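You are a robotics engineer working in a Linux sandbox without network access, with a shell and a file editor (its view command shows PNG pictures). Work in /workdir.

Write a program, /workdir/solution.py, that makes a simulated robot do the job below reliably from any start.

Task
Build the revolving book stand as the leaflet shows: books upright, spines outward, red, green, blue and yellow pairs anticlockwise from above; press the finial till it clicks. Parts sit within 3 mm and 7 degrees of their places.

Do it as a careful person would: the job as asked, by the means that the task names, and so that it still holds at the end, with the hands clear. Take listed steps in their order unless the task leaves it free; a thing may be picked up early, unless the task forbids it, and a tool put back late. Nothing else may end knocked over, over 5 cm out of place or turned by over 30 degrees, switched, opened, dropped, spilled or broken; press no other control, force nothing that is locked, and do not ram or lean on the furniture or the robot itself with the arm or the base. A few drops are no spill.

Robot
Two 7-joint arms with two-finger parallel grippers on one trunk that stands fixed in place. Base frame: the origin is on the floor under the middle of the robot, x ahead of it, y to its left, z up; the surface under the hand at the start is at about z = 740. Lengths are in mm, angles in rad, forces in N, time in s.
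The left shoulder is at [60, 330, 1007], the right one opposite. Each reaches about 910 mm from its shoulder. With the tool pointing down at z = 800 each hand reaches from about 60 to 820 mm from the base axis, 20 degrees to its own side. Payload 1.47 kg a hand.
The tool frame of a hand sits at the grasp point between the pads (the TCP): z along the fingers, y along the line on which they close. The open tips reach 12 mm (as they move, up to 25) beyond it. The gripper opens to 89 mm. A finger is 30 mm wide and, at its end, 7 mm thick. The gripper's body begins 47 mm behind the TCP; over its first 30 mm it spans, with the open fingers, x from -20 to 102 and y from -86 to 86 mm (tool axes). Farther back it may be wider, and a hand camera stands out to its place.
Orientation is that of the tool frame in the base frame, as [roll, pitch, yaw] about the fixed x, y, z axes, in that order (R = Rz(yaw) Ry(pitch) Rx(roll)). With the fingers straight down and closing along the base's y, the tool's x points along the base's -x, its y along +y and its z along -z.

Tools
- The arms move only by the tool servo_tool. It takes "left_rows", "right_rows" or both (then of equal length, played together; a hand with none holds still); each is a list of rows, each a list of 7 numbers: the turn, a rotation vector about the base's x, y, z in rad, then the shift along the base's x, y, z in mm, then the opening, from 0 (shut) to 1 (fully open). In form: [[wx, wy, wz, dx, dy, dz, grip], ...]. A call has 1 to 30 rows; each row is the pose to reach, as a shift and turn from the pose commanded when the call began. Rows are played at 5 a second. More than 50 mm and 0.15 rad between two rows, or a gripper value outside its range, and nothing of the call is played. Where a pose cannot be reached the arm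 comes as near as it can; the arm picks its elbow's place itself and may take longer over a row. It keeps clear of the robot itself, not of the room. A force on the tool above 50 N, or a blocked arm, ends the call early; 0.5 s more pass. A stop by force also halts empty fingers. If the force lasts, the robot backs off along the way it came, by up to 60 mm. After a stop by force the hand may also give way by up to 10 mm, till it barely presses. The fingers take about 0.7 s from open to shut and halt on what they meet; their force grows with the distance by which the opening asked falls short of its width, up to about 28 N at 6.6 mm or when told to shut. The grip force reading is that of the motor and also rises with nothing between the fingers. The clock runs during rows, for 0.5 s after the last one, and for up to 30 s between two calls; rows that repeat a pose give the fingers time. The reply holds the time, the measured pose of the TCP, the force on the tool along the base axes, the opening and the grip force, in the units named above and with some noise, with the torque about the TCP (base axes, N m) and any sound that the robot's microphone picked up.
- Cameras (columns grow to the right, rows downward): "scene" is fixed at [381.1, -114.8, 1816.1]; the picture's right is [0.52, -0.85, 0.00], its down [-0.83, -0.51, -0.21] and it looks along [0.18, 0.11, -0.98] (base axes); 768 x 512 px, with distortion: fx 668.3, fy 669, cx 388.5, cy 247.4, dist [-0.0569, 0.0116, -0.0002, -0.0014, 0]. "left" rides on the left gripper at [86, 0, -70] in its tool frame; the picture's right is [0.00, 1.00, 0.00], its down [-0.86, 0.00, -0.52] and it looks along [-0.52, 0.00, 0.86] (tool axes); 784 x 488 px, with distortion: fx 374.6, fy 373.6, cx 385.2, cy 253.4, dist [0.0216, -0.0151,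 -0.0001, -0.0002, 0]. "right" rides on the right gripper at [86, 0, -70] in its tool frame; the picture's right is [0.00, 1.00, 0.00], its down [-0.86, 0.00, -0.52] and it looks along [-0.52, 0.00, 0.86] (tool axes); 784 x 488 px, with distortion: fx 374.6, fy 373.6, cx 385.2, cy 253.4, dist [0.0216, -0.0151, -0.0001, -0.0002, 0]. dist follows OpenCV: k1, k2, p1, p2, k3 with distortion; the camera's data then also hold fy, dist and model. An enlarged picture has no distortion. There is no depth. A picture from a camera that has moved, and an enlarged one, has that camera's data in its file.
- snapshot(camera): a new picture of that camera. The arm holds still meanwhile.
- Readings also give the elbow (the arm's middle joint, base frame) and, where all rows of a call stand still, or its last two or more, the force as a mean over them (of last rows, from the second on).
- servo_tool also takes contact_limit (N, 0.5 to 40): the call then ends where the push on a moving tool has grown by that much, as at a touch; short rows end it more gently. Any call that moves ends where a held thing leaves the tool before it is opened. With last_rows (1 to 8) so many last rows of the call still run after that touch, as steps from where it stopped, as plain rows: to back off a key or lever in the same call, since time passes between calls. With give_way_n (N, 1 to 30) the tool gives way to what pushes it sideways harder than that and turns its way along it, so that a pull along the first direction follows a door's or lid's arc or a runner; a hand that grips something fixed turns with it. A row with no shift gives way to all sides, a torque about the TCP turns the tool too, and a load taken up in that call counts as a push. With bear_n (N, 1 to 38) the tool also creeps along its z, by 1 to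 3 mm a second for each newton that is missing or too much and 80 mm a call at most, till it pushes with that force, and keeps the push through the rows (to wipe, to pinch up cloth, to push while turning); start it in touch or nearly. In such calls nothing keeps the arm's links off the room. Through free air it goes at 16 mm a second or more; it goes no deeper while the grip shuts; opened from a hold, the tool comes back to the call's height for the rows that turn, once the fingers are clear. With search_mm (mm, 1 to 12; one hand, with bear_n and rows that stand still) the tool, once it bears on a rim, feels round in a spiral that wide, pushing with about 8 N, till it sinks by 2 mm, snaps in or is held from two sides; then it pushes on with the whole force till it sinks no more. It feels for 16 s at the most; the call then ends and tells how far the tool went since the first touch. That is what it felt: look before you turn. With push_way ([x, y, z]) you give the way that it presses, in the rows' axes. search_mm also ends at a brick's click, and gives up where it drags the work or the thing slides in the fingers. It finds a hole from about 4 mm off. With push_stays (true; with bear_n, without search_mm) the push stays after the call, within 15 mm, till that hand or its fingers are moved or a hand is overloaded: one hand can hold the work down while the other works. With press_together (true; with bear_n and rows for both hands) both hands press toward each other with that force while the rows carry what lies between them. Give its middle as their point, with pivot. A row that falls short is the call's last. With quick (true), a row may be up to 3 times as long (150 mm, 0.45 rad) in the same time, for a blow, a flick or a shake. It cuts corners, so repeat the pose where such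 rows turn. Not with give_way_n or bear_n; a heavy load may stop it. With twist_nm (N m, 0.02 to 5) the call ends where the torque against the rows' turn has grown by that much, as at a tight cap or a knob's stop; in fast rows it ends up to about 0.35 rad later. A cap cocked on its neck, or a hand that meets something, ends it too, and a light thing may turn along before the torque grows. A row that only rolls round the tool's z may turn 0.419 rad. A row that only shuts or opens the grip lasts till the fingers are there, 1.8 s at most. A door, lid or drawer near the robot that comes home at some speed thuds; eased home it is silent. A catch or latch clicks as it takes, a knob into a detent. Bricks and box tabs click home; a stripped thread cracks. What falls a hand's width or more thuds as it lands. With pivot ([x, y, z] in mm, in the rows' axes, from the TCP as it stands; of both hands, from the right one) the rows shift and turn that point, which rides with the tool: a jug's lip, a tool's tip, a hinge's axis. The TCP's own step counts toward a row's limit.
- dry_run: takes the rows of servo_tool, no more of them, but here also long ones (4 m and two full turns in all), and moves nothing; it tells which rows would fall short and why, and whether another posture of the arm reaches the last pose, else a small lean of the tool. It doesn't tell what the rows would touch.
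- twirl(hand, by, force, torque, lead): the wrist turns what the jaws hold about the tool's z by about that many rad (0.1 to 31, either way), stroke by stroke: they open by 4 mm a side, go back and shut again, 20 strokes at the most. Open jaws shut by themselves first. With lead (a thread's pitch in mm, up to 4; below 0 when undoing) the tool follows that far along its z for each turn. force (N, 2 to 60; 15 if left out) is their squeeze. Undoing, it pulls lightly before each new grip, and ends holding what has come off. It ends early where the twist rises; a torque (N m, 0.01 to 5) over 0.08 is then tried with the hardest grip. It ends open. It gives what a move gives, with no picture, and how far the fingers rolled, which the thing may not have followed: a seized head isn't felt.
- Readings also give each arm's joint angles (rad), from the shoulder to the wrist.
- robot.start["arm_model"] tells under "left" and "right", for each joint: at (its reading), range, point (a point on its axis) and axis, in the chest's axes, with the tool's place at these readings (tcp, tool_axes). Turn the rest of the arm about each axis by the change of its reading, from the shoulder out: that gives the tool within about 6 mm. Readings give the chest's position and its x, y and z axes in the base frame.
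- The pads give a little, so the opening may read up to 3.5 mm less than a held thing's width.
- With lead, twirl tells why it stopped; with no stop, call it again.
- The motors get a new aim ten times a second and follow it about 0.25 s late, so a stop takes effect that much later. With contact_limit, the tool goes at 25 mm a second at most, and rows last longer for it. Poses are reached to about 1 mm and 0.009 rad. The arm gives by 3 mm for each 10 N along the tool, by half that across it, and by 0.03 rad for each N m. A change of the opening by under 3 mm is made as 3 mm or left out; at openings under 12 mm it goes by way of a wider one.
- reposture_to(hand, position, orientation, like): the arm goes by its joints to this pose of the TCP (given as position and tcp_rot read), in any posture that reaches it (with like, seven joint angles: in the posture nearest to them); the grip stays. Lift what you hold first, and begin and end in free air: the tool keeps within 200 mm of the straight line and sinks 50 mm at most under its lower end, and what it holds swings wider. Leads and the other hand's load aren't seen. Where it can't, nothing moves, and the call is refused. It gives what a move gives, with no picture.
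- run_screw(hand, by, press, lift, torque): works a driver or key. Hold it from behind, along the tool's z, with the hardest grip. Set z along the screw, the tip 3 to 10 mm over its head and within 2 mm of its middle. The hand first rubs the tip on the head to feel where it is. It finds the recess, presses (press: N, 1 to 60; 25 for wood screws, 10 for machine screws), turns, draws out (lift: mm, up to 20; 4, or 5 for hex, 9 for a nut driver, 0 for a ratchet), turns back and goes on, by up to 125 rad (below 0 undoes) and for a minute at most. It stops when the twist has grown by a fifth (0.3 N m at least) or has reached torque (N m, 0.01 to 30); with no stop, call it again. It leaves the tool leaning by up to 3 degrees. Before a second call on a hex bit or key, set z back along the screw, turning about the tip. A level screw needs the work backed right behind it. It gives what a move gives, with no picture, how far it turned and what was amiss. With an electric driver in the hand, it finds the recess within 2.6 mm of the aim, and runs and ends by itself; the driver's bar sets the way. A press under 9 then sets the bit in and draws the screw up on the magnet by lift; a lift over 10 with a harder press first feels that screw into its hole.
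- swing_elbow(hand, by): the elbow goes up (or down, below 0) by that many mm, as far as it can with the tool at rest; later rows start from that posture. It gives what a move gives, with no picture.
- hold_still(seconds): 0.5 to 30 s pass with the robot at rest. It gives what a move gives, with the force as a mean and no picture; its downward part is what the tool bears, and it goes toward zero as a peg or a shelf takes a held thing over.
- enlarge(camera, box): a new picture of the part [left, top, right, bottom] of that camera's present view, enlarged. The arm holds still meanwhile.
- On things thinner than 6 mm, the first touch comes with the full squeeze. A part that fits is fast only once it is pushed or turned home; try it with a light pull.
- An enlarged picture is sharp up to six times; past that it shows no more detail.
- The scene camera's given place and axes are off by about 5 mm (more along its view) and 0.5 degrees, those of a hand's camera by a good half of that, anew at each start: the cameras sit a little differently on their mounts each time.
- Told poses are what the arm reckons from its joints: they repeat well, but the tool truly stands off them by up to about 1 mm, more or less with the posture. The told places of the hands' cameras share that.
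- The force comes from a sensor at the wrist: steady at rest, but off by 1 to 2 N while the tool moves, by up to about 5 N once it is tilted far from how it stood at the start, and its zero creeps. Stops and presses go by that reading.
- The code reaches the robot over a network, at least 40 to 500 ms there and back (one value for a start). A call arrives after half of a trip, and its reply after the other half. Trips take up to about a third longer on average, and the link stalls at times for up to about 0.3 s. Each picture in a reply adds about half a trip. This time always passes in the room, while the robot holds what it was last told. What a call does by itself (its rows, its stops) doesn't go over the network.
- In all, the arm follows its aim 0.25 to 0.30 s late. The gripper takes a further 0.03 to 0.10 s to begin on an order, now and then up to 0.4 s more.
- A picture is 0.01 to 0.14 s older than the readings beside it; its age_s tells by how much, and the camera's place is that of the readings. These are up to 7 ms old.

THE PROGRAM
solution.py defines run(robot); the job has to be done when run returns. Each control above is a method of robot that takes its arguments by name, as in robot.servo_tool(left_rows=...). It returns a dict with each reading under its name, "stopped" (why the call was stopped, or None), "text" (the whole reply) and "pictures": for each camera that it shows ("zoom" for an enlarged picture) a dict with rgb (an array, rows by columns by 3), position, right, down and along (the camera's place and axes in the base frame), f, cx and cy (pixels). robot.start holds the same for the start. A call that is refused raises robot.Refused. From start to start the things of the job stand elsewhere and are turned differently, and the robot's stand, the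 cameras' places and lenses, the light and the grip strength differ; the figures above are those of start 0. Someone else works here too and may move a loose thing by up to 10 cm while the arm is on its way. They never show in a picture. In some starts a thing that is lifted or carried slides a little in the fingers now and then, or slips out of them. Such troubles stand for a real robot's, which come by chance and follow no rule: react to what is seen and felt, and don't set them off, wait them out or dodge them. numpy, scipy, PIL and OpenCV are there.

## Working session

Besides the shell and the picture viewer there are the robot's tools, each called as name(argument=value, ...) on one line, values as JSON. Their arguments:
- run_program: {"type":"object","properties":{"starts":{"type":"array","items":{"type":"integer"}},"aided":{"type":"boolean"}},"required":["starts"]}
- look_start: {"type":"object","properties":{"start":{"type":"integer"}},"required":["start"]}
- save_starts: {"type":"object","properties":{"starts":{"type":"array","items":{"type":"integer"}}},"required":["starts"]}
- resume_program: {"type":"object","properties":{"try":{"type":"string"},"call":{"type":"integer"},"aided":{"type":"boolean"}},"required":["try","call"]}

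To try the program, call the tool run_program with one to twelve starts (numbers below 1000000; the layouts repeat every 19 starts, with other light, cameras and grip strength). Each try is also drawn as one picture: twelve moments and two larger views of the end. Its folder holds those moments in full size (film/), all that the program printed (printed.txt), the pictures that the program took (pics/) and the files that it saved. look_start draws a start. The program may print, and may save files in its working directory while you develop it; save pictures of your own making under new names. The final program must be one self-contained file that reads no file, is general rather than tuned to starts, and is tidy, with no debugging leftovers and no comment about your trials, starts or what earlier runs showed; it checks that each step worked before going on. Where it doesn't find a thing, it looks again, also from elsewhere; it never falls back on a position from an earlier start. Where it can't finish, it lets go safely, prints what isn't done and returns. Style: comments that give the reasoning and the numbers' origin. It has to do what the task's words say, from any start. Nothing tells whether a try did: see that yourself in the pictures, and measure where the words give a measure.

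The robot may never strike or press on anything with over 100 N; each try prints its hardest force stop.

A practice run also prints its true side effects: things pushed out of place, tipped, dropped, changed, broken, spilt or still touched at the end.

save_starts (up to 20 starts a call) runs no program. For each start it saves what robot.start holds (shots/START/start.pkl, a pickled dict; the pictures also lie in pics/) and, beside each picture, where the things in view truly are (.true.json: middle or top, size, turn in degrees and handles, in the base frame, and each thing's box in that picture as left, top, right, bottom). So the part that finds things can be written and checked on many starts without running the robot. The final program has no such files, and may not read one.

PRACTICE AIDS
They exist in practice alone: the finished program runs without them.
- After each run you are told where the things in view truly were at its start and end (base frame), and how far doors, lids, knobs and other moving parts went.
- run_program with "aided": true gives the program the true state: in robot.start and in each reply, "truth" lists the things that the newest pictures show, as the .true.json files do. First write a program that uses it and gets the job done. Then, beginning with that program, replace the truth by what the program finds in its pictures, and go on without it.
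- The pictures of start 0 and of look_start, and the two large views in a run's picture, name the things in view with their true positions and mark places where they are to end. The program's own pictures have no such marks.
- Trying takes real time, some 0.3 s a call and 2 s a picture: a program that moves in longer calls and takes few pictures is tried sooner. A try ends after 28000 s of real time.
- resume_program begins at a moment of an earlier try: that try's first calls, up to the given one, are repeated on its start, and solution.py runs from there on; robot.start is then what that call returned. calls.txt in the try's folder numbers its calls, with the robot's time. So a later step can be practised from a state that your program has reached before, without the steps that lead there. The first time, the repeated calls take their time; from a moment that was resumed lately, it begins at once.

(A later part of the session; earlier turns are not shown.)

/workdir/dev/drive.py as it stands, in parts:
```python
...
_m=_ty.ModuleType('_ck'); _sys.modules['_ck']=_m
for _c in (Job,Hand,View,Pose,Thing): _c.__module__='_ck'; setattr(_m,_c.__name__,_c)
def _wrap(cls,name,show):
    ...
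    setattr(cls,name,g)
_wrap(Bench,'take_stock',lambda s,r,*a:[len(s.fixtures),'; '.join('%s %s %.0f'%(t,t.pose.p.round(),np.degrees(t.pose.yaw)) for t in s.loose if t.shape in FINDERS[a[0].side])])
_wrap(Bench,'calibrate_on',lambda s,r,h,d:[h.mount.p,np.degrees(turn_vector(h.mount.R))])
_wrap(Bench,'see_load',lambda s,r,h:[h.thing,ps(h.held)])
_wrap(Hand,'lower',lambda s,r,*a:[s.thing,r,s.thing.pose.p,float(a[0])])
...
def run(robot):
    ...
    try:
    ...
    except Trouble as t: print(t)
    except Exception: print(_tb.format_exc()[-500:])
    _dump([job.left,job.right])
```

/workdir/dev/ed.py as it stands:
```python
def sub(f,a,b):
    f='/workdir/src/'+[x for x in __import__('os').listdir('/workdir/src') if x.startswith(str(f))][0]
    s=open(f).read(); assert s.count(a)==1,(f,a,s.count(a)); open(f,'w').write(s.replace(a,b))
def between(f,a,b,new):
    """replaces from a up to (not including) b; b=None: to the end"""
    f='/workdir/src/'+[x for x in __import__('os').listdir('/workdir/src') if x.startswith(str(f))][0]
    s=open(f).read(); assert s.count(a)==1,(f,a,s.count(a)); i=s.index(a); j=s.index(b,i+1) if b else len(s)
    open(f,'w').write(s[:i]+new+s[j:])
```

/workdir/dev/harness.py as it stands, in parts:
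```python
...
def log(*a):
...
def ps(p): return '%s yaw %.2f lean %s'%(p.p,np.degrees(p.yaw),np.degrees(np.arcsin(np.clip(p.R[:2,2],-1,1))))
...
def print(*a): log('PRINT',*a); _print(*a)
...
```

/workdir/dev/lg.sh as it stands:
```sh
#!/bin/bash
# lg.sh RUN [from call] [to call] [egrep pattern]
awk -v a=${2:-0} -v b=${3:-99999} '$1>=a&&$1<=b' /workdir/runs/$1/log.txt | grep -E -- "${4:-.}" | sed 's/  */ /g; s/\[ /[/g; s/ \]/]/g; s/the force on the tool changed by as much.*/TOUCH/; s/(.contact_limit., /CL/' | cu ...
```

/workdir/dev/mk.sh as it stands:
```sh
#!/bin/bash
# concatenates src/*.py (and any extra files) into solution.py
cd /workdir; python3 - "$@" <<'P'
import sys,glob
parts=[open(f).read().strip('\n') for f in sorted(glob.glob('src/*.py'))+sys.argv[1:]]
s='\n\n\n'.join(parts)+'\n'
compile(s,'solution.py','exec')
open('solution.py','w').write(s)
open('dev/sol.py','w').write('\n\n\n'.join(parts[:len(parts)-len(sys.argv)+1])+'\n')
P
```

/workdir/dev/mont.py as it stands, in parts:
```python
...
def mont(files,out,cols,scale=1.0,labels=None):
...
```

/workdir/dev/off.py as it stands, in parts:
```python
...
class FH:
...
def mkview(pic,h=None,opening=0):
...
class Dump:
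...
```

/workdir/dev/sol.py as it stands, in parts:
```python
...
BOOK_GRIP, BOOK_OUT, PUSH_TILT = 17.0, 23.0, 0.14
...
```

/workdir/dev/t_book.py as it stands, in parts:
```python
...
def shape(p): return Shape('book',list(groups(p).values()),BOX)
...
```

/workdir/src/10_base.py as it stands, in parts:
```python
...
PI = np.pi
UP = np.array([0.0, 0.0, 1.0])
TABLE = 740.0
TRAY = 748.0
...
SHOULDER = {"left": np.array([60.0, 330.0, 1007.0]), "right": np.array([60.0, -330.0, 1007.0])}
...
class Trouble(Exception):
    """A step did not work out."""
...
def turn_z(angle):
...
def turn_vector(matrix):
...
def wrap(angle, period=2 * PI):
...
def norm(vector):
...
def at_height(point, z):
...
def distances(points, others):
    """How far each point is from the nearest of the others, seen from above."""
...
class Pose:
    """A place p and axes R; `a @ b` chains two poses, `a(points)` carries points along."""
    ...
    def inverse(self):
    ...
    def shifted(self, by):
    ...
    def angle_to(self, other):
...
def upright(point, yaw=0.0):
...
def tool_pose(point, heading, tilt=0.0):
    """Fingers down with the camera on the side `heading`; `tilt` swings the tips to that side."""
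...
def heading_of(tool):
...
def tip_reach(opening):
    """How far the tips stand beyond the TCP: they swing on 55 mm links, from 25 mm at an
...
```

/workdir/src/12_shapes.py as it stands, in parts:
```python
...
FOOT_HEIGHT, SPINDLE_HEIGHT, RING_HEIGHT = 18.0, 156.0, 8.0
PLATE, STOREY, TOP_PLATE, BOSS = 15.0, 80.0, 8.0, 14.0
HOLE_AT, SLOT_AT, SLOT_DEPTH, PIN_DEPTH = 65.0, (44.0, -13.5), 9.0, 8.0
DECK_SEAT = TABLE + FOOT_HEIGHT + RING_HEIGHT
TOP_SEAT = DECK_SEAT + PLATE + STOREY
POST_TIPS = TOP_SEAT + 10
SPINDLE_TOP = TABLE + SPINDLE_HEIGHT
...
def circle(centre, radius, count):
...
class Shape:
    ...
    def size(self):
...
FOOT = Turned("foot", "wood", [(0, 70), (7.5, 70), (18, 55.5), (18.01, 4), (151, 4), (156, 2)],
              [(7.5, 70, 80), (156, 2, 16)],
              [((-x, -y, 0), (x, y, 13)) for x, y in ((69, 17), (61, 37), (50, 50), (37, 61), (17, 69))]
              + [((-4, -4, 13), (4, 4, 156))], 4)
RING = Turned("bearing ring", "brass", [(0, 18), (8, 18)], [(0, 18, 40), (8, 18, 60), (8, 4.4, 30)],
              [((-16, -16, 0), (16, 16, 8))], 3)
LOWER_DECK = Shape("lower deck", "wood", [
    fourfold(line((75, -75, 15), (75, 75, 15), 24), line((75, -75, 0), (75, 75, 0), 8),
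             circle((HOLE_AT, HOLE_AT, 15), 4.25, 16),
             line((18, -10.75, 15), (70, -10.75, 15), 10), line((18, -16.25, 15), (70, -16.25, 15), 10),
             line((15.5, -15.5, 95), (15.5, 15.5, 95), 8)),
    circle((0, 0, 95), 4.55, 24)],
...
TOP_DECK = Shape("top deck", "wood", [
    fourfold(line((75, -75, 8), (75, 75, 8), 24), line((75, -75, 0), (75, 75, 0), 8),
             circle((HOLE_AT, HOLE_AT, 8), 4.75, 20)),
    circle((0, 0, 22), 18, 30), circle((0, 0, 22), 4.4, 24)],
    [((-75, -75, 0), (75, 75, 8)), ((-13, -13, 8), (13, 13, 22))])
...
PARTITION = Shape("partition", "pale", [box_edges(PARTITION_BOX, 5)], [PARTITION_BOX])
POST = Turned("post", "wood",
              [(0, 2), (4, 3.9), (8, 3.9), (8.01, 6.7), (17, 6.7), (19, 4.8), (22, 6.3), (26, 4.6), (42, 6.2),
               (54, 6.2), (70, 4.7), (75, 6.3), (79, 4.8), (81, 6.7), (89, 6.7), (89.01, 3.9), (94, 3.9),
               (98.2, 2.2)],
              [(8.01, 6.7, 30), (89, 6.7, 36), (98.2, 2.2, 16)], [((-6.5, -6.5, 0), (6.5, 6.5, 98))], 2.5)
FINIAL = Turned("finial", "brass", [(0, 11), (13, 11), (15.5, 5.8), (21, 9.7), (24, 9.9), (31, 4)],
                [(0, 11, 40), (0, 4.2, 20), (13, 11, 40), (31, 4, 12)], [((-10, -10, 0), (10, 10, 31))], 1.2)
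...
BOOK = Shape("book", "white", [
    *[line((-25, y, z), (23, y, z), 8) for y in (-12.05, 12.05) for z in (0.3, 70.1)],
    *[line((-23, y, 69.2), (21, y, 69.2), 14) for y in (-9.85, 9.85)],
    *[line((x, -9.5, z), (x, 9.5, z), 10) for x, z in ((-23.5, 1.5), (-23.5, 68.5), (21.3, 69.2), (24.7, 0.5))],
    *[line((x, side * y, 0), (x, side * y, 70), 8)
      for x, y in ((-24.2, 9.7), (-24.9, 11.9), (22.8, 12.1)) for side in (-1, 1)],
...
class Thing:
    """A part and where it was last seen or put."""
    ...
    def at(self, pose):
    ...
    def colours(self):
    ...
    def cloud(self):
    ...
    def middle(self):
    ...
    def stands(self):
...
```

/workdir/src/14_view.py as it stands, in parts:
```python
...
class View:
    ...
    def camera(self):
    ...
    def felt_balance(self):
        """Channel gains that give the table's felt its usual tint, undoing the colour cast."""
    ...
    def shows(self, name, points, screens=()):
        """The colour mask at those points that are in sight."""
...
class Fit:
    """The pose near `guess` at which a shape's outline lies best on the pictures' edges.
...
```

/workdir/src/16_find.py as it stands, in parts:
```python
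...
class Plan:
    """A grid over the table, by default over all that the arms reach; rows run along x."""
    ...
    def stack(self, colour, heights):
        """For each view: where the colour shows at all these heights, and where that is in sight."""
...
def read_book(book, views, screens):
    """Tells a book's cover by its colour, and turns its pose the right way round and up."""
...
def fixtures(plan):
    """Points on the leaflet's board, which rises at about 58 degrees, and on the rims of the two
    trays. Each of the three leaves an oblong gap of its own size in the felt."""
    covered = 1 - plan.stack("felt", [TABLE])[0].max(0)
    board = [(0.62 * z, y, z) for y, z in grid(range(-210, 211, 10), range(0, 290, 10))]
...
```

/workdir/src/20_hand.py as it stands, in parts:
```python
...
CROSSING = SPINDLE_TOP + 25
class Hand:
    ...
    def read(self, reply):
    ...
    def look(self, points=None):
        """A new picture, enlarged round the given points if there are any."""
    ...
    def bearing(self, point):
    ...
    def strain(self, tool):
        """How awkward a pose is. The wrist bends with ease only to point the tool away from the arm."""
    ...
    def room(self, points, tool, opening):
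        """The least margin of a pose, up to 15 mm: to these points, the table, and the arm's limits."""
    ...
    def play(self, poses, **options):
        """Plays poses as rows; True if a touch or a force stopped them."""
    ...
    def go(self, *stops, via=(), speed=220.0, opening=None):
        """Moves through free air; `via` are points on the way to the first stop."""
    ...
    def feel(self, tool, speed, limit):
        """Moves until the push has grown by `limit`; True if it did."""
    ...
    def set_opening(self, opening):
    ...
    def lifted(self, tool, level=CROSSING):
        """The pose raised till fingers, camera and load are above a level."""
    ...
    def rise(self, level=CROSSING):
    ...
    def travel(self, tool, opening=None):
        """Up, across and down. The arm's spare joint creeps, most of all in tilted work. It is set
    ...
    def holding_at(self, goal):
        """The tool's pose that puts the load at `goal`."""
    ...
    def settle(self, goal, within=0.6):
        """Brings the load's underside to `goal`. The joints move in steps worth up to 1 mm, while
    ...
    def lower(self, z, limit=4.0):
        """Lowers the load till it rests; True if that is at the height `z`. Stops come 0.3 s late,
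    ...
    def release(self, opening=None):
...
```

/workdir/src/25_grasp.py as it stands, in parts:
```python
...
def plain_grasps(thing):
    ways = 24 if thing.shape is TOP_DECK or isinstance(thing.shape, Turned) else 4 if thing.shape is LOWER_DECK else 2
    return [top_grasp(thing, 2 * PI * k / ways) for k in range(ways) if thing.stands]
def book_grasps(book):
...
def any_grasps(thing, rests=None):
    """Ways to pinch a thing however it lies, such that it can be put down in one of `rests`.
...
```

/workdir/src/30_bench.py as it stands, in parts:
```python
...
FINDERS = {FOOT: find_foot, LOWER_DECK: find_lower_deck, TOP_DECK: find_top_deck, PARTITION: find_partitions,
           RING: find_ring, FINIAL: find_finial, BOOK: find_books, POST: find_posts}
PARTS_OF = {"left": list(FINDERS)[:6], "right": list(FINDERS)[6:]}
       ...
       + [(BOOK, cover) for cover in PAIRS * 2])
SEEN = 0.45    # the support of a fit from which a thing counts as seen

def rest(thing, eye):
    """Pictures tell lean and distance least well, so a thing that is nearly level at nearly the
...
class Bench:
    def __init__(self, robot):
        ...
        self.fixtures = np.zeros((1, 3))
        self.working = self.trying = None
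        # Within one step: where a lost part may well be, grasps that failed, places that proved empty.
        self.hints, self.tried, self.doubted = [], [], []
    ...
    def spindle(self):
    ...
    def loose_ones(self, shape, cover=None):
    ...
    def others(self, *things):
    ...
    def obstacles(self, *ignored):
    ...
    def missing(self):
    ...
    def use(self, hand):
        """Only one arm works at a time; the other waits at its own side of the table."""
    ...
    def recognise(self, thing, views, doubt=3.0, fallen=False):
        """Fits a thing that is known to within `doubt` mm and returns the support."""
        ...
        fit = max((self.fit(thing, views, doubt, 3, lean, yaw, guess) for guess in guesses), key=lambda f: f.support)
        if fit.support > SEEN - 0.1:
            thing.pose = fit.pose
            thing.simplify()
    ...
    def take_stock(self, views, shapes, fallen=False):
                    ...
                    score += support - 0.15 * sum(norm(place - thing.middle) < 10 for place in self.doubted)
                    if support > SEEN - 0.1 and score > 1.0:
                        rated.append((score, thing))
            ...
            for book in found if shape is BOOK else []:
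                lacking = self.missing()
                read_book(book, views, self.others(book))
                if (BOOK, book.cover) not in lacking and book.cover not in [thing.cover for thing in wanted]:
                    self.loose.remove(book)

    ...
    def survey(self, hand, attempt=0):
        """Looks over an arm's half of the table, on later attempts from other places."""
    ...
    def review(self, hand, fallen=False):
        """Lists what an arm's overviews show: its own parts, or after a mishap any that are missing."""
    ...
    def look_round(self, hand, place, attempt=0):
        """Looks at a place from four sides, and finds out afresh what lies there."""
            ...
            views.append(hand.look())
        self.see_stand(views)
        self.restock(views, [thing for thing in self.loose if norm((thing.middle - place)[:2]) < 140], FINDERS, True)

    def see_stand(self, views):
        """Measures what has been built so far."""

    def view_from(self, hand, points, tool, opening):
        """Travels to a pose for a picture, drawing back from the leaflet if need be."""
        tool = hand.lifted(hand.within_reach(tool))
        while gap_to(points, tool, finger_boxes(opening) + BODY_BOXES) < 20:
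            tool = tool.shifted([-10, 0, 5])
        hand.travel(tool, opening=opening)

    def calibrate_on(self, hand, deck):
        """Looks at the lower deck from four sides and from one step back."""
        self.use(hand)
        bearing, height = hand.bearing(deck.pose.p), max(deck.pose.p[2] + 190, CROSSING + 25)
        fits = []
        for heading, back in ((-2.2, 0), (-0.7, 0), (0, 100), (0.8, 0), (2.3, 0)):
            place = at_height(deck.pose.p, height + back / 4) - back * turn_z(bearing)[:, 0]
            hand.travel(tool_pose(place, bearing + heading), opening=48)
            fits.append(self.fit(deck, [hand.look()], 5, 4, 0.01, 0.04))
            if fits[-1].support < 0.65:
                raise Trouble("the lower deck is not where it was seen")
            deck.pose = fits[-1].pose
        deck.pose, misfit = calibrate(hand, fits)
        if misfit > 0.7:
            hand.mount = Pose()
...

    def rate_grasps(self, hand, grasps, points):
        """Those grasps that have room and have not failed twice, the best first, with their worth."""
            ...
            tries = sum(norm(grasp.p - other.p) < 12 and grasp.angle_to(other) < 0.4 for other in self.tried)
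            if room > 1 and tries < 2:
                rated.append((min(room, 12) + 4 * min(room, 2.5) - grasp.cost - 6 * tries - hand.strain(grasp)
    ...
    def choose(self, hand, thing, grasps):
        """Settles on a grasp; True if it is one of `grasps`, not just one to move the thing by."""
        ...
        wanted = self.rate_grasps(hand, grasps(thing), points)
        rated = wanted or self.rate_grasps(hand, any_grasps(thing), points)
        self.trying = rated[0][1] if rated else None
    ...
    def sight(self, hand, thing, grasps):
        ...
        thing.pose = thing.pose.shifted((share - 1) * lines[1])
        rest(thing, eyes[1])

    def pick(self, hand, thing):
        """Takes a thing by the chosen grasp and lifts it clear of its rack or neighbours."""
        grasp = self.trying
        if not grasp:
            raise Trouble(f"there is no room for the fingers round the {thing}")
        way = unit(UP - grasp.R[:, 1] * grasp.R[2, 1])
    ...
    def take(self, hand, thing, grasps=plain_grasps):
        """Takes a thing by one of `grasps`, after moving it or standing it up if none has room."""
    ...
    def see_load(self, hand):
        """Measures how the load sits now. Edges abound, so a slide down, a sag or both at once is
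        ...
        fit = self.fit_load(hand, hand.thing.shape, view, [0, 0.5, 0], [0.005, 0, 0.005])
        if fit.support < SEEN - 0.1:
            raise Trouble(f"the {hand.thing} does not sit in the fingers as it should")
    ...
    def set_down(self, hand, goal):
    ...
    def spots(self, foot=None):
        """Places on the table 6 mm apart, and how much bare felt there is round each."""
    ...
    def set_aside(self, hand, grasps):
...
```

```bash
cd /workdir/dev && cat > e3.py <<'E'
from ed import *
sub(25,'ways = 24 if thing.shape is TOP_DECK or isinstance(thing.shape, Turned) else 4 if thing.shape is LOWER_DECK else 2','ways = 24 if isinstance(thing.shape, Turned) else 4 if thing.shape in (LOWER_DECK, TOP_DECK) else 2')
between(30,'                lacking = self.missing()','                    self.loose.remove(book)','''                read_book(book, views, self.others(book))
                if not book.cover or sum(thing.cover == book.cover for thing in self.others()) > 2:
''')
sub(30,'''        self.working = self.trying = None
''','''        self.deck = None                    # the lower deck, once it is on the spindle
        self.working = self.trying = None   # the arm at work, and the grasp it is going for
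''')
between(30,'    def see_stand','    def view_from','''    def see_stand(self, views):
        """Measures the deck, which turns freely on its ring, with all that is on it; True if seen."""
        def likeness(pose):
            parts = [thing.at(pose @ thing.seat) for thing in self.built if thing.seat]
            return sum(np.r_[0, view.shows(part.colours[-1], part.cloud[part.cloud[:, 2] > TOP_SEAT - 35])].mean()
                       + Fit(part.shape, part.pose, [view], np.zeros(6)).support for part in parts for view in views)

        fit = self.fit(self.deck, views, 0.8, 0.5, 0.004, 0.04)
        pose = fit.pose
        if fit.support < 0.6:
            fit = max((self.fit(self.deck, views, 3, 0.5, 0.004, 0.08, self.deck.pose @ upright([0, 0, 0], yaw))
                       for yaw in np.arange(-0.7, 0.71, 0.14)), key=lambda fit: fit.support)
            # The deck looks the same after a quarter turn, but what stands on it does not.
            pose = max((fit.pose @ upright([0, 0, 0], k * PI / 2) for k in range(4)),
                       key=lambda pose: likeness(pose) - 0.3 * pose.angle_to(self.deck.pose))
        if fit.support < SEEN:
            return False
        self.deck.pose = pose
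        for thing in self.built:
            if thing.seat:
                thing.pose = pose @ thing.seat
        return True

''')
sub(30,'''        self.see_stand(views)
        self.restock''','''        if self.deck and norm((self.spindle - place)[:2]) < 220:
            self.see_stand(views)
        self.restock''')
sub(30,'def rate_grasps(self, hand, grasps, points):','def rate_grasps(self, hand, grasps, points, least_room=1.5):')
sub(30,'if room > 1 and tries < 2','if room > least_room and tries < 2')
sub(30,'self.rate_grasps(hand, any_grasps(thing), points)','self.rate_grasps(hand, any_grasps(thing), points, 0.5)')
sub(30,'''        rest(thing, eyes[1])
''','''        rest(thing, eyes[1])
        if hand.room(points, grasp, grasp.opening) < 5:
            view = hand.look()
            for other in self.others(thing, *self.built):
                if norm(other.middle - thing.middle) < 80 and self.recognise(other, [view], 1.5) > SEEN:
                    rest(other, view.camera.p)
''')
E
python3 e3.py
cat > ../src/40_job.py <<'E'
# ---------------------------------------------------------------------------------------------
# The leaflet's steps.
# ---------------------------------------------------------------------------------------------

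# Places on the lower deck's +x side; the other three sides are the same, turned. The books'
# places come from fitting the leaflet's drawings: spines flush with the partition's end.
PARTITION_SEAT = upright([*SLOT_AT, PLATE - SLOT_DEPTH])
POST_SEAT = upright([HOLE_AT, HOLE_AT, PLATE - PIN_DEPTH])
BOOK_SEATS = [upright([44.8, 7.7, PLATE]), upright([44.8, 39.6, PLATE])]
ATTEMPTS = 8


def on_side(side, seat):
    return upright([0, 0, 0], side * PI / 2) @ seat


def spiral(count, pitch):
    """Evenly spread offsets, ever farther out, as the seeds of a sunflower lie."""
    return pitch * np.sqrt(count) * turn_z(2.4 * count)[:, 0]


class Job(Bench):
    """Each step starts from what is seen to be there, so it can be repeated after a mishap."""

    def __init__(self, robot):
        super().__init__(robot)
        self.flaws = {}

    def steps(self):
        left, right = self.left, self.right
        # Side 2 faces the robot, as the red pair faces the reader in the leaflet.
        books = [(f"{cover} book {number + 1}", cover, on_side(side + 2, seat))
                 for side, cover in enumerate(PAIRS) for number, seat in enumerate(BOOK_SEATS)]
        return [("looking the kit over", left, self.look_over),
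                ("the foot", left, self.site_foot),
                ("the bearing ring", left, self.fit_ring),
                ("the lower deck", left, self.fit_lower_deck),
                *[(f"partition {side + 1}", left, partial(self.fit_partition, side)) for side in range(4)],
                ("setting up the right camera", right, self.set_up_right),
                *[(f"post {side + 1}", right, partial(self.fit_post, side)) for side in range(4)],
                *[(book[0], right, partial(self.fit_book, *book)) for book in books],
                *[(f"checking {book[0]}", right, partial(self.fit_book, *book)) for book in reversed(books)],
                ("the top deck", left, self.fit_top_deck),
                ("the finial", left, self.fit_finial)]

    def work(self, steps):
        for done, step in enumerate(steps):
            if not self.attempt(*step):
                print("Not done:", ", ".join(name for name, _, _ in steps[done:]))
                break
        for flaw in self.flaws.values():
            print("Not right:", flaw)
        for hand in (self.left, self.right):
            for action in (self.free, self.let_go, self.park):
                try:
                    action(hand)
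                except (Trouble, self.robot.Refused) as trouble:
                    print(f"clearing the {hand.side} hand: {trouble}")

    def attempt(self, name, hand, step):
        """Does a step; after any trouble it frees the hand, looks afresh and tries again."""
        self.hints, self.tried, self.doubted = [], [], []
        for attempt in range(ATTEMPTS):
            try:
                if attempt:
                    self.recover(hand, attempt)
                self.use(hand)
                step()
                return True
            except (Trouble, self.robot.Refused) as trouble:
                print(f"{name}, attempt {attempt + 1}: {trouble}")
                self.tried += [self.trying] if self.trying else []
                self.trying = None
        return False

    def recover(self, hand, attempt):
        """Looks where the trouble arose, and over ever more of the table while a part is missing."""
        place = self.working.pose.p
        self.free(self.working)
        self.look_round(self.working, place, attempt)
        if self.missing():
            self.survey(hand, attempt)
        if self.missing():
            self.survey(self.left if hand is self.right else self.right, attempt)

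    def free(self, hand):
        """Puts a load back where it came from. After a slip the fingers may have shut on the spindle."""
        if hand.thing:
            self.set_down(hand, hand.thing.home)
        elif hand.opening > hand.asked_opening + 3:
            hand.set_opening(hand.opening + 9)

    def let_go(self, hand):
        """The last resort: lowers a load where it is until it rests."""
        if hand.thing:
            hand.lower(TABLE)
            hand.release()

    def wanted(self, shape, cover=None):
        found = self.loose_ones(shape, cover)
        if not found:
            raise Trouble(f"no {Thing(shape, None, cover)} is in sight")
        return found[0]

    def arrived(self, shape, goal, cover=None, within=(3, 3, 4)):
        """A loose part that is at its place already, as when it slipped on the last stretch."""
        self.hints.append(Thing(shape, goal))
        return next((thing for thing in self.loose_ones(shape, cover) if thing.pose.R[2, 2] > 0.995
                     and (abs(goal.inverse()(thing.pose.p)) < within).all()), None)

    def leave(self, hand, goal):
        """Lets go, and looks whether the part sits within 3 mm of its place."""
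        thing = hand.thing
        hand.release()
        hand.rise(CROSSING + 30 * (thing.shape is TOP_DECK))
        thing.pose = goal
        fit = self.fit(thing, [hand.look(thing.cloud)], 1, 1, 0.02, 0.02)
        if fit.support < SEEN or norm(fit.pose.p - goal.p) > 3:
            raise Trouble(f"the {thing} does not sit in its place")
        thing.pose = fit.pose

    def build_in(self, thing, seat=None):
        self.loose.remove(thing)
        self.built.append(thing)
        thing.seat = seat

    def look_over(self):
        for hand in (self.right, self.left):
            if not self.overviews[hand.side]:
                self.survey(hand)
        self.calibrate_on(self.left, self.wanted(LOWER_DECK))
        self.review(self.left)

    def set_up_right(self):
        self.calibrate_on(self.right, self.deck)
        self.survey(self.right)

    # ----- Parts that go over the spindle -----

    def site_foot(self):
        """The foot stays where it is if both arms reach all round it and nothing tall is near;
        else it goes to the nearest bare spot where that holds."""
        foot = self.wanted(FOOT)
        places, bare = self.spots(foot)
        places = np.vstack([foot.pose.p, places[bare > 76]])
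        tall = self.obstacles(foot)
        lack = (np.maximum(135 - distances(places, tall[tall[:, 2] > DECK_SEAT + 8]), 0)
                + np.maximum(distances(places, SHOULDER["left"][None]) - 610, 0)
                + np.maximum(distances(places, SHOULDER["right"][None]) - 560, 0))
        best = np.argmin(lack + 0.02 * distances(places, places[:1]) + 5 * (np.arange(len(places)) > 0))
        if best:
            self.take(self.left, foot)
            self.set_down(self.left, upright(places[best], foot.pose.yaw))

    def see_foot(self, hand, yaw):
        """Finds the spindle from two sides, with the load held so as not to hide it."""
        foot, places = self.wanted(FOOT), []
        over = hand.holding_at(upright(at_height(self.spindle, CROSSING + 25 * (hand.thing.shape is RING)), yaw))
        for side in (-1, 1):
            hand.travel(over.shifted(over.R[:, 1] * side * (hand.thing.shape.size[1] / 2 + 50)))
            fit = self.fit(foot, [hand.look(foot.cloud)], 2.5, 0, 0, 0, upright(at_height(self.spindle, TABLE)))
            places.append(fit.pose.p)
            if fit.support < SEEN or norm(places[-1] - places[0]) > 3:
                self.loose.remove(foot)
                raise Trouble("the foot is not where it was")
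        foot.pose = upright(np.mean(places, axis=0))

    def thread(self, hand, yaw, z):
        """Lowers the load over the spindle to the height z; the spindle's tip is a 2 mm lead-in."""
        hand.travel(hand.holding_at(upright(at_height(self.spindle, SPINDLE_TOP + 18), yaw)))
        for count in range(9):
            if count % 3 == 0:
                self.see_load(hand)
            hand.settle(upright(at_height(self.spindle + spiral(count, 1.2), SPINDLE_TOP + 2.5), yaw))
            if hand.lower(z, 5):
                return
            hand.go(hand.aim.shifted(UP * (SPINDLE_TOP + 8 - hand.thing.pose.p[2])), speed=60)
        raise Trouble(f"the {hand.thing} does not go down the spindle")

    def fit_ring(self):
        self.site_foot()
        hand, height = self.left, TABLE + FOOT_HEIGHT
        if not self.arrived(RING, upright(at_height(self.spindle, height)), within=6):
            ring = self.wanted(RING)
            self.take(hand, ring)
            self.see_foot(hand, ring.pose.yaw)
            # The spindle nears the palm 68 mm down; from there the ring slides the rest by itself.
            self.thread(hand, ring.pose.yaw, SPINDLE_TOP - 66)
            self.leave(hand, upright(at_height(self.spindle, height)))

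    def fit_lower_deck(self):
        hand, foot, deck = self.left, self.wanted(FOOT), self.wanted(LOWER_DECK)
        if not self.arrived(LOWER_DECK, upright(at_height(self.spindle, DECK_SEAT))):
            self.fit_ring()
            # The stand would cover, or bar the gripper from, a finial that lies close by.
            finial = self.wanted(FINIAL)
            if norm((finial.middle - self.spindle)[:2]) < 175:
                self.take(hand, finial, any_grasps)
                self.set_aside(hand, finial_grasps)
            self.take(hand, deck)
            self.see_foot(hand, 0.0)
            self.thread(hand, 0.0, DECK_SEAT)
            self.leave(hand, upright(at_height(self.spindle, DECK_SEAT)))
        self.deck = deck
        self.loose = [thing for thing in self.loose if thing.shape not in (FOOT, RING, LOWER_DECK)]
        self.built = [foot, Thing(RING, foot.pose.shifted(UP * FOOT_HEIGHT)), deck]

    def fit_top_deck(self):
        hand, top = self.left, self.wanted(TOP_DECK)
        if not self.arrived(TOP_DECK, upright(at_height(self.spindle, TOP_SEAT), self.deck.pose.yaw)):
            self.take(hand, top)
            yaw = top.pose.yaw + wrap(self.deck.pose.yaw - top.pose.yaw, PI / 2)
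            self.thread(hand, yaw, TOP_SEAT)
            self.leave(hand, upright(at_height(self.spindle, TOP_SEAT), yaw))
        self.build_in(top, self.deck.pose.inverse() @ top.pose)

    def fit_finial(self):
        hand, goal = self.left, upright(at_height(self.spindle, SPINDLE_TOP - 9))
        finial = self.arrived(FINIAL, goal, within=(3, 3, 8))
        if not finial:
            finial = self.wanted(FINIAL)
            self.take(hand, finial, finial_grasps)
            # A tilted hand clears the top deck only across the middle of a side.
            yaws = self.deck.pose.yaw - heading_of(hand.holding_at(goal)) + np.arange(4) * PI / 2
            self.thread(hand, self.easiest(hand, [upright(goal.p + UP * 20, yaw) for yaw in yaws]).yaw, SPINDLE_TOP - 5)
            hand.release(50)
            finial.pose = goal
        self.press_finial(hand, finial)
        self.build_in(finial)

    def see_finial(self, hand, finial):
        """The height of the finial's underside above the top deck's boss."""
        hand.travel(tool_pose(at_height(self.spindle, SPINDLE_TOP + 75), hand.bearing(self.spindle)), opening=50)
        fit = self.fit(finial, [hand.look(finial.cloud)], 0.3, 4, 0.02, 0, upright(at_height(self.spindle, finial.pose.p[2])))
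        if fit.support < SEEN:
            raise Trouble("the finial is not on the spindle")
        finial.pose = fit.pose
        return fit.pose.p[2] - TOP_SEAT - TOP_PLATE - BOSS

    def press_finial(self, hand, finial):
        hand.rise(SPINDLE_TOP + 50)
        self.see_finial(hand, finial)
        hand.set_opening(0)
        hand.feel(hand.aim.shifted(-UP * 40), 7, 4)
        for push in (12, 20, 29, 38):
            hand.play([hand.aim] * 8, bear_n=push)
            print(hand.reply["text"])
        hand.go(hand.aim.shifted(UP * 25), speed=60)
        self.see_finial(hand, finial)

    # ----- Parts that stand on the lower deck -----

    def see_deck(self, hand):
        view = hand.look(self.deck.cloud)
        if not self.see_stand([view]):
            raise Trouble("the stand is not where it was")
        return view

    def easiest(self, hand, goals):
        """Of like goals the one with room for the hand, the camera outward and the wrist at ease."""
        def ease(goal):
            tool, outward = hand.holding_at(goal), at_height(goal.p - self.spindle, 0)
            return (min(hand.room(points, tool, hand.grasp.opening), 10) - 0.3 * hand.strain(tool)
                    - tool.R[2, 2] * tool.R[:, 0] @ outward / (norm(outward) + 1))
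        points = self.obstacles(hand.thing)
        return max(goals, key=ease)

    def carry(self, hand, goal):
        """Brings the load above its place on the deck. It goes low and round the stand, on the side
        away from the table's edge, so as not to be carried over the work."""
        end = hand.lifted(hand.holding_at(goal), POST_TIPS + 12)
        start, goal = (complex(*(pose.p - self.spindle)[:2]) for pose in (hand.aim, end))
        if abs(start) < 160 or max(hand.aim.R[2, 2], end.R[2, 2]) > -0.99:
            return hand.travel(end)
        hand.rise(max([TRAY + 70] + [thing.top for thing in self.others(hand.thing, *self.built)]) + 14)
        first, last = np.angle(start), np.angle(goal)
        if abs(last - first) > 3.4 and abs(last) > 2.4:
            last = first + wrap(last - first)
        # The way meets and leaves a circle of 160 mm round the spindle along its tangents.
        last = np.clip(first, last - 0.9, last + 0.9)
        first += np.clip(last - first, *np.arccos(160 / abs(start)) * np.array([-1, 1]))
        via = [at_height(self.spindle + 160 * turn_z(angle)[:, 0], hand.aim.p[2])
               for angle in np.linspace(first, last, 8)]
        high = Pose(at_height(via[-1], max(end.p[2], hand.aim.p[2])), end.R)
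        hand.go(high, high, end, via=via)

    def plug(self, hand, shape, seat, turns, within):
        """Sets a partition or post into its 9 mm deep socket. Sliding it about would only turn the
        deck along, so after a miss it is lifted and tried again a little to one side."""
        thing = self.arrived(shape, self.deck.pose @ seat)
        if not thing:
            thing = self.wanted(shape)
            self.take(hand, thing, post_grasps if shape is POST else plain_grasps)
            seat = self.deck.pose.inverse() @ self.easiest(
                hand, [self.deck.pose @ seat @ upright([0, 0, 0], 2 * PI * k / turns) for k in range(turns)])
            self.carry(hand, self.deck.pose @ seat)
            self.see_load(hand)
            self.see_deck(hand)
            pitch = 0.3 if hand.aim.R[2, 2] < -0.99 else 0.9
            for count in range(15):
                if count % 3 == 0:
                    hand.go(hand.holding_at(self.deck.pose @ seat.shifted(UP * 26 + 0.1 * at_height(seat.p, 0))), speed=120)
                    self.see_load(hand)
                    self.see_deck(hand)
                goal = self.deck.pose @ seat
                hand.settle(goal.shifted(UP * 11 + spiral(count, pitch)), within)
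                if hand.lower(goal.p[2]):
                    break
                hand.go(hand.aim.shifted(UP * (goal.p[2] + 12 - thing.pose.p[2])))
            else:
                raise Trouble(f"the {thing} does not go into the deck")
            self.leave(hand, goal)
        self.build_in(thing, seat)

    def fit_partition(self, side):
        self.plug(self.left, PARTITION, on_side(side, PARTITION_SEAT), 2, 0.35)

    def fit_post(self, side):
        self.plug(self.right, POST, on_side(side, POST_SEAT), 16, 0.6)

    def fit_book(self, name, cover, seat):
        """Brings a book to its seat; if one is there already, sees that it has not been disturbed."""
        hand = self.right
        for book in [thing for thing in self.built if thing.cover and norm(thing.seat.p - seat.p) < 12]:
            self.built.remove(book)
            self.loose.append(book)
        book = self.arrived(BOOK, self.deck.pose @ seat @ Pose([12, 0, 0]), cover, (20, 5, 4))
        if not book or book.pose.angle_to(self.deck.pose @ seat) > 0.25:
            self.wanted(BOOK, cover)
            book = max(self.loose_ones(BOOK, cover), key=lambda book: max(
                [-99] + [worth for worth, _ in self.rate_grasps(hand, book_grasps(book), self.obstacles(book))]))
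            self.take(hand, book, book_grasps)
            self.shelve(hand, seat @ Pose([BOOK_OUT, 0, 0]))
        off = self.push_book(hand, book, seat)
        self.flaws.pop(name, None)
        if norm(off.p) > 3 or abs(off.yaw) > np.radians(7):
            self.flaws[name] = f"{name} stands {norm(off.p):.1f} mm and {abs(np.degrees(off.yaw)):.0f} degrees off"
        self.build_in(book, seat @ off)

    def shelve(self, hand, seat):
        """Stands the book in the hand on the deck."""
        self.hints.append(Thing(BOOK, self.deck.pose @ seat))
        self.carry(hand, self.deck.pose @ seat)
        self.see_load(hand)
        self.see_deck(hand)
        hand.settle(self.deck.pose @ seat.shifted(UP * 92), 1.0)
        if hand.feel(hand.holding_at(self.deck.pose @ seat.shifted(UP * 7)), 25, 4):
            raise Trouble(f"the {hand.thing} met something on its way down")
        self.see_load(hand)
        self.see_deck(hand)
        hand.settle(self.deck.pose @ seat.shifted(UP * 5))
        if not hand.lower(self.deck.pose(seat.p)[2], 3):
            raise Trouble(f"the {hand.thing} does not go down onto the deck")
        hand.release(30)
        hand.go(hand.aim.shifted((self.deck.pose @ seat).R[:, 0] * 8 + UP * 22), speed=60)

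    def see_book(self, hand, book, seat):
        """How a book on the deck stands against its seat."""
        was = self.deck.pose.inverse() @ book.pose
        view = self.see_deck(hand)
        guess = self.deck.pose @ upright(at_height(was.p, PLATE), was.yaw)
        fit = self.fit(book, [view], 1.2, 0.2, 0.004, 0.03, guess)
        if fit.support < 0.65:
            fit = max(fit, self.fit(book, [view], 4, 0.2, 0.004, 0.06, guess), key=lambda fit: fit.support)
        if fit.support < SEEN:
            raise Trouble(f"the {book} does not stand on the deck")
        book.pose = fit.pose
        return (self.deck.pose @ seat).inverse() @ book.pose

    def push_book(self, hand, book, seat):
        """Pushes a book home by its spine, 14 mm above the deck so that it cannot tip. The sides
        of the two fingertips, a little apart, keep it square. Returns how it then stands."""
        opening = 12.0
        tips = tool_pose([25, 0, 14], 0.0, -0.14) @ Pose([15, 0, -tip_reach(opening)])
        hand.travel(hand.lifted(self.deck.pose @ seat @ tips), opening=opening)
        off = self.see_book(hand, book, seat)
        for _ in range(3):
            if off.p[0] < 1.5:
                break
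            goal = self.deck.pose @ seat
            start = goal @ Pose([off.p[0] + 5, off.p[1], 0]) @ tips
            hand.go(hand.lifted(start), start)
            hand.feel(goal @ Pose([0.5, 0, 0]) @ tips, 15, 6)
            book.pose = goal @ Pose([goal.inverse()((hand.pose @ tips.inverse()).p)[0], 0, 0])
            hand.go(hand.aim.shifted(goal.R[:, 0] * 8), speed=60)
            hand.rise()
            off = self.see_book(hand, book, seat)
        if off.p[0] > 3:
            raise Trouble(f"the {book} does not go home")
        return off


def run(robot):
    job = Job(robot)
    job.work(job.steps())
E
python3 - <<'E'
import re
s=open('/workdir/dev/drive.py').read()
s=s.replace("for _c in (Job,Hand,View,Pose,Thing)","for _c in (Job,Hand,View,Pose,Thing,Grasp)")
s=s.replace("""_wrap(Bench,'take_stock',lambda s,r,*a:[len(s.fixtures),'; '.join('%s %s %.0f'%(t,t.pose.p.round(),np.degrees(t.pose.yaw)) for t in s.loose if t.shape in FINDERS[a[0].side])])""",
"""_wrap(Bench,'restock',lambda s,r,*a:['missing',[(k.name,c) for k,c in s.missing() if k in a[2]],len(s.fixtures),'; '.join('%s %s %.0f%s'%(t,t.pose.p.round(),np.degrees(t.pose.yaw),'' if t.stands else ' up %s'%t.pose.R[2]) for t in s.loose[::-1] if t.shape in a[2])])
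_pick=Bench.pick
def _pick2(s,h,t):
    g=s.trying
    log('PICK',t,ps(t.pose),'up',t.pose.R[2],'bottom',float(t.bottom),*(['grasp',ps(g),'w',float(g.width),'room',float(h.room(s.obstacles(t),g,g.opening)),'cost',float(g.cost),'set',float(g.set_tilt)] if g else []))
    return _pick(s,h,t)
Bench.pick=_pick2
_wrap(Job,'see_finial',lambda s,r,*a:[float(r)])""")
s=s.replace("_wrap(Bench,'see_load',lambda s,r,h:[h.thing,ps(h.held)])","""_sl=Bench.see_load
def _sl2(s,h):
    was=h.held
    try: _sl(s,h)
    finally: log('SEE_LOAD',h.thing,'n',len(h.trace.edges),'moved',h.held.p-was.p,np.degrees(turn_vector(h.held.R@was.R.T)))
Bench.see_load=_sl2""")
s=s.replace("print(_tb.format_exc()[-500:])","print(_tb.format_exc()[-700:])")
open('/workdir/dev/drive.py','w').write(s)
E
./mk.sh && cat > t_stock.py <<'E'
from off import *
def load(run):
    b=Job.__new__(Job); b.loose=[];b.built=[];b.fixtures=np.zeros((1,3)); b.hints=[];b.tried=[];b.doubted=[];b.deck=None;b.trying=None
    if run.startswith('006'):
        L=pickle.load(open('/workdir/runs/'+run+'/log.pkl','rb')); H={'left':FH(),'right':FH()}
        b.overviews={s:[mkview(e['pic'],H[s]) for e in L if e['side']==s] for s in H}
        for s in H: H[s].balance=b.overviews[s][0].felt_balance(); H[s].side=s
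        T=[t for e in L for t in e['truth']]
    else:
        D=Dump(run); H=D.h; b.overviews={'right':[D.view(i) for i in range(2,6)],'left':[D.view(i) for i in range(6,10)]}
        T=[t for e in D.views[2:10] for t in e['truth'] or []]
    for s,h in H.items():
        h.__class__=Hand; h.sign=1 if s=='left' else -1; h.aim=tool_pose([400,330*h.sign,1000],0); h.joints=np.zeros(7); h.thing=None
    b.left,b.right=H['left'],H['right']; b.working=b.left
    return b,T
if __name__=='__main__':
  for run in sys.argv[1:]:
    b,T=load(run); t0=time.time()
    b.review(b.right); b.review(b.left); line=run+' missing %s '%[(k.name,c) for k,c in b.missing()]; t1=time.time()
    for t in b.loose:
        d=[(norm(t.middle[:2]-q['centre'][:2]),q) for q in T if t.shape.name in q['name']]
        d=min(d,key=lambda x:x[0]) if d else (0,None)
        h=b.right if t.shape in PARTS_OF['right'] else b.left
        ok=b.choose(h,t,{BOOK:book_grasps,FINIAL:finial_grasps,POST:post_grasps}.get(t.shape,plain_grasps)); g=b.trying
        if d[0]>8 or not ok: line+=' | %s d%.0f %s'%(t,d[0],ok or (g and 'aside w%.0f tilt %.2f room %.1f cost %.0f'%(g.width,np.arcsin(g.R[2,0]),h.room(b.obstacles(t),g,g.opening),g.cost)))
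    pickle.dump([(t.shape.name,t.pose.p,t.pose.R,t.cover) for t in b.loose],open('/tmp/stock_%s.pkl'%run,'wb'))
    print(line,'%.0fs %.1fs'%(t1-t0,time.time()-t1),flush=True)
E
export OMP_NUM_THREADS=1 OPENBLAS_NUM_THREADS=1
(python3 t_stock.py 006_start19 006_start20 006_start21 006_start22 006_start23 006_start24 011_start11 > /tmp/a.txt 2>&1 &  python3 t_stock.py 006_start25 006_start26 006_start28 006_start29 011_start2 011_start4 011_start9 >/tmp/b.txt 2>&1; wait); cat /tmp/a.txt /tmp/b.txt
```

```text
006_start19 missing []  | blue book d5 aside w24 tilt -0.45 room 13.4 cost 21 | yellow book d96 True | yellow book d69 True | red book d0 aside w50 tilt 0.00 room 15.0 cost 24 | post d52 True | partition d459 aside w5 tilt 0.40 room 11.4 cost 7 57s 1.6s
006_start20 missing [('post', None), ('post', None)]  | yellow book d65 aside w24 tilt 0.00 room 10.7 cost 5 | yellow book d105 True | partition d43 True 42s 0.9s
006_start21 missing [('partition', None)]  | yellow book d100 True | yellow book d71 True | post d57 True | partition d40 True 57s 0.4s
006_start22 missing []  | red book d1 aside w24 tilt -0.00 room 12.3 cost 5 | yellow book d60 True | yellow book d92 aside w50 tilt -0.00 room 15.0 cost 24 | post d58 True | partition d40 True | finial d0 aside w31 tilt 0.00 room 9.0 cost 9 46s 1.7s
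006_start23 missing [('partition', None), ('partition', None), ('post', None)]  | yellow book d73 aside w50 tilt 0.00 room 10.8 cost 6 | green book d5 aside w24 tilt -0.00 room 13.0 cost 4 | yellow book d61 True | partition d41 True | finial d0 aside w31 tilt 0.00 room 7.7 cost 9 53s 1.6s
006_start24 missing []  | yellow book d91 True | yellow book d65 aside w24 tilt -0.00 room 12.1 cost 0 | post d55 True | partition d45 True | finial d0 None 50s 1.0s
011_start11 missing []  | yellow book d58 True | yellow book d58 True | post d56 True | partition d44 True 50s 0.4s
006_start25 missing []  | yellow book d100 True | yellow book d57 True | post d55 True | partition d46 True | finial d0 aside w31 tilt 0.00 room 15.0 cost 9 47s 0.7s
006_start26 missing [('partition', None)]  | yellow book d87 True | yellow book d58 True | post d57 True | partition d41 True | finial d0 aside w22 tilt 0.00 room 15.0 cost 6 55s 0.6s
006_start28 missing [('partition', None), ('post', None)]  | yellow book d63 True | yellow book d57 True | post d56 True | partition d43 True | finial d0 aside w31 tilt 0.00 room 13.4 cost 9 51s 0.3s
006_start29 missing [('partition', None), ('post', None)]  | yellow book d60 True | yellow book d99 True | post d58 True | partition d39 True | finial d0 aside w22 tilt 0.00 room 8.0 cost 10 50s 0.6s
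011_start2 missing []  | yellow book d102 True | yellow book d69 True | post d56 True 44s 0.4s
011_start4 missing [('post', None)]  | green book d4 aside w24 tilt -0.00 room 8.8 cost 0 | yellow book d66 True | yellow book d74 True | post d56 True | partition d42 True | finial d0 aside w22 tilt 0.00 room 6.5 cost 10 54s 0.8s
011_start9 missing [('finial', None), ('post', None), ('post', None)]  | yellow book d64 aside w50 tilt 0.00 room 13.3 cost 5 | yellow book d58 True | red book d3 aside w24 tilt -0.00 room 9.1 cost 5 | post d0 None | partition d42 True 54s 1.1s
```

```bash
cd /workdir/dev && export OMP_NUM_THREADS=1 OPENBLAS_NUM_THREADS=1; cat > t1.py <<'E'
from t_stock import *
import cProfile,pstats
b,T=load(sys.argv[1])
rec=Bench.recognise
def r2(s,t,*a):
    p=t.pose.p; r=rec(s,t,*a)
    if t.shape in (POST,FINIAL,PARTITION): print(t,p,'%.2f'%r,t.pose.p,end=' | ')
    return r
Bench.recognise=r2
pk=Plan.peaks
def p2(s,*a):
    r=pk(s,*a); print('\npeaks',['%.2f'%x[0] for x in r],end=' '); return r
Plan.peaks=p2
cProfile.run('b.review(b.right); b.review(b.left)','/tmp/p'); print()
pstats.Stats('/tmp/p').sort_stats('tottime').print_stats(6)
E
python3 t1.py 011_start9 | cut -c1-700 | grep -v '^$'
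```

```text
peaks ['0.91'] 
peaks ['0.99'] 
peaks ['0.73'] 
peaks ['0.97', '0.97', '0.96', '0.94', '0.93', '0.93', '0.92', '0.92', '0.43'] 
peaks ['0.90', '0.89', '0.84', '0.71', '0.53', '0.46'] post [ 331.  -296.5  750. ] 0.66 [ 330.41 -296.74  750.68] | post [ 331.  -242.5  750. ] 0.73 [ 330.62 -240.69  750.33] | post [308.5 158.  750. ] 0.37 [295.65 157.07 750.97] | post [691.    3.5 750. ] 0.29 [691.    3.5 750. ] | 
peaks ['0.91'] 
peaks ['0.99'] 
peaks ['0.73'] 
peaks ['0.83'] 
peaks ['0.76', '0.54'] 
peaks ['0.87'] 
peaks ['0.81', '0.80', '0.77', '0.71', '0.47', '0.45'] partition [304.  95. 748.] 0.64 [304.62  94.36 748.74] | partition [346.  95. 748.] 0.72 [346.52  94.52 748.67] | partition [389.5  95.  748. ] 0.81 [388.69  94.84 748.72] | partition [433.  95. 748.] 0.77 [430.87  94.99 749.11] | partition [433.  41. 748.] 0.31 [433.  41. 748.] | partition [467.5  41.  748. ] 0.36 [470.2   41.85 751.49] | 
peaks ['0.95', '0.60'] 
peaks ['0.91', '0.48', '0.41', '0.38'] finial [539.5  18.5 740. ] 0.37 [550.25  19.52 752.16] | finial [899.5 -74.5 740. ] 0.45 [906.14 -87.93 752.77] | finial [895. -49. 748.] 0.41 [888.84 -42.96 763.95] | finial [692.5  29.  748. ] 0.29 [692.5  29.  748. ] | 
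Sun Jan  3 02:32:39 2027    /tmp/p
         5805407 function calls (5805108 primitive calls) in 50.674 seconds
   Ordered by: internal time
   List reduced from 320 to 6 due to restriction <6>
   ncalls  tottime  percall  cumtime  percall filename:lineno(function)
      658   21.160    0.032   21.160    0.032 {filter2D}
      216    3.433    0.016   24.839    0.115 /workdir/dev/sol.py:483(__init__)
   327094    2.988    0.000    2.988    0.000 {method 'reduce' of 'numpy.ufunc' objects}
    16848    2.107    0.000    3.776    0.000 /workdir/dev/sol.py:155(behind_boxes)
    15498    2.070    0.000    2.070    0.000 {remap}
     5166    2.024    0.000    5.987    0.001 /workdir/dev/sol.py:428(edges_across)
```

```bash
cd /workdir/dev && export OMP_NUM_THREADS=1 OPENBLAS_NUM_THREADS=1; for r in 011_start9 011_start4; do W=110 ./lg.sh $r 0 9999 'fit#.* finial \[[0-9]+, [0-9]+\] ' | head -2;  W=120 ./lg.sh $r 0 40 'fit#.* finial ' | sort -t= -k2 -r | head -2; done; cat > t1.py <<'E'
from t_stock import *
b,T=load(sys.argv[1])
b.review(b.right)
f=b.fixtures; B=f[f[:,2]>760]; print(B.min(0),B.max(0))
for t in b.loose: print(t,t.middle,t.pose.R[2,2].round(1),end='; ')
E
python3 t1.py 011_start9
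```

```text
539 939 fit#294 finial [153, 154] s=0.73 [550.88 20.51 753.13] yaw -171.12 lean [-78.37 -8.95] step [-1.07 -0.
552 974 fit#316 finial [159, 160] s=0.71 [550.44 20.13 752.52] yaw -171.02 lean [-78.4 -9.05] step [-0.36 0.27
32 96 fit#79 finial [6, 7, 8, 9] s=0.48 [895.76 -88.99 754.37] yaw 60.15 lean [29.61 59.42] step [-3.16 -3.96 -1.81] [-0
22 51 fit#35 finial [6, 7, 8, 9] s=0.46 [899.63 -83.85 760.84] yaw 120.92 lean [-30.69 58.41] step [-1.52 0.56 -3.01] [-
90 218 fit#97 finial [30, 31] s=0.93 [539.85 -66.27 751.69] yaw 119.73 lean [-29.45 59.45] step [0.49 -0.09 0.
103 259 fit#121 finial [36, 37] s=0.93 [539.73 -65.98 751.64] yaw 119.72 lean [-29.44 59.45] step [0.75 -0.28 
31 85 fit#56 finial [6, 7, 8, 9] s=0.42 [539.16 -70.18 748.13] yaw 118.37 lean [-28. 60.51] step [3.1 1.29 1.99] [1.64 1
21 47 fit#32 finial [6, 7, 8, 9] s=0.42 [537.03 -71.83 751.83] yaw 118.25 lean [-27.85 60.54] step [-0.42 0.58 0.98] [1.
[ 208.6 -757.   770. ] [ 363.6 -337.  1020. ]
blue book [ 592.29 -367.26  775.79] 1.0; green book [ 430.53 -235.92  782.76] 1.0; red book [ 504.13 -296.74  783.46] 1.0; green book [ 504.51 -412.19  783.28] 1.0; blue book [ 504.48 -238.69  783.37] 1.0; yellow book [ 410.36 -296.4   783.08] 1.0; yellow book [ 503.14 -354.52  782.95] 1.0; red book [ 421.85 -414.09  783.28] 1.0; post [ 330.4  -240.81  799.32] 1.0; post [ 330.38 -296.75  799.68] 1.0; 
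```

```bash
cd /workdir/dev && export OMP_NUM_THREADS=1 OPENBLAS_NUM_THREADS=1; python3 - <<'E'
from ed import *
sub(16,'covered = 1 - plan.stack','covered = -plan.stack')
sub(30,'''        if fit.support > SEEN - 0.1:
            thing.pose''','''        if fit.support > FAINT:
            thing.pose''')
sub(30,'if support > SEEN - 0.1 and score > 1.0','if support > FAINT and score > 1.0')
sub(30,'if fit.support < SEEN - 0.1:','if fit.support < FAINT:')
sub(30,'''SEEN = 0.45    # the support of a fit from which a thing counts as seen''','''# The support of a fit from which a thing counts as seen, and the least that will do with other signs.
SEEN, FAINT = 0.45, 0.27''')
E
./mk.sh; sed -i 's/if d\[0\]>8 or not ok/if 8<d[0]<35 or d[0]>110 or not ok/' t_stock.py
(python3 t_stock.py 006_start19 006_start20 006_start21 006_start22 006_start23 006_start24 011_start11 > /tmp/a.txt 2>&1 &  python3 t_stock.py 006_start25 006_start26 006_start28 006_start29 011_start2 011_start4 011_start9 >/tmp/b.txt 2>&1; wait); cat /tmp/a.txt /tmp/b.txt
```

```text
006_start19 missing []  | blue book d5 aside w24 tilt -0.45 room 13.4 cost 21 | red book d0 aside w50 tilt 0.00 room 15.0 cost 24 | partition d459 aside w5 tilt 0.40 room 11.4 cost 7 57s 1.4s
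006_start20 missing [('post', None), ('post', None)]  | yellow book d65 aside w24 tilt 0.00 room 10.7 cost 5 42s 0.7s
006_start21 missing [('partition', None)]  57s 0.2s
006_start22 missing []  | red book d1 aside w24 tilt -0.00 room 12.3 cost 5 | yellow book d92 aside w50 tilt -0.00 room 15.0 cost 24 | finial d0 aside w31 tilt 0.00 room 9.0 cost 9 52s 1.6s
006_start23 missing [('partition', None), ('partition', None), ('post', None)]  | yellow book d73 aside w50 tilt 0.00 room 10.8 cost 6 | green book d5 aside w24 tilt -0.00 room 13.0 cost 4 | finial d0 aside w31 tilt 0.00 room 7.7 cost 9 40s 1.1s
006_start24 missing []  | yellow book d65 aside w24 tilt -0.00 room 12.1 cost 0 | finial d0 None 33s 0.9s
011_start11 missing []  38s 0.3s
006_start25 missing []  | finial d0 aside w31 tilt 0.00 room 15.0 cost 9 37s 0.3s
006_start26 missing [('partition', None)]  | finial d0 aside w22 tilt 0.00 room 15.0 cost 6 49s 0.5s
006_start28 missing [('partition', None), ('post', None)]  | finial d0 aside w31 tilt 0.00 room 13.4 cost 9 43s 0.6s
006_start29 missing [('partition', None), ('post', None)]  | finial d0 aside w22 tilt 0.00 room 8.0 cost 10 45s 0.5s
011_start2 missing []  48s 0.3s
011_start4 missing [('post', None)]  | green book d4 aside w24 tilt -0.00 room 8.8 cost 0 | finial d0 aside w22 tilt 0.00 room 6.5 cost 10 36s 0.7s
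011_start9 missing []  44s 0.3s
```

```bash
cd /workdir/dev && export OMP_NUM_THREADS=1 OPENBLAS_NUM_THREADS=1; cat > t1.py <<'E'
from t_stock import *
out=[]
for r in sys.argv[1:]:
    b,T=load(r); plan=Plan(b.overviews['left']+b.overviews['right'])
    f=fixtures(plan); img=np.uint8(np.dstack([plan.stack('felt',[TABLE])[0].max(0)*200]*3))
    for p in f:
        i,j=((p[:2]-plan.low)/plan.CELL).astype(int); cv2.circle(img,(int(j),int(i)),2,(255,0,0),-1)
    out.append(cv2.resize(img[::-1,::-1],None,fx=.5,fy=.5,interpolation=cv2.INTER_AREA))
mont(out,'/workdir/dev/a.png',3,1,sys.argv[1:])
E
python3 t1.py 006_start20 006_start23 006_start28
```

```text
(no output)
```

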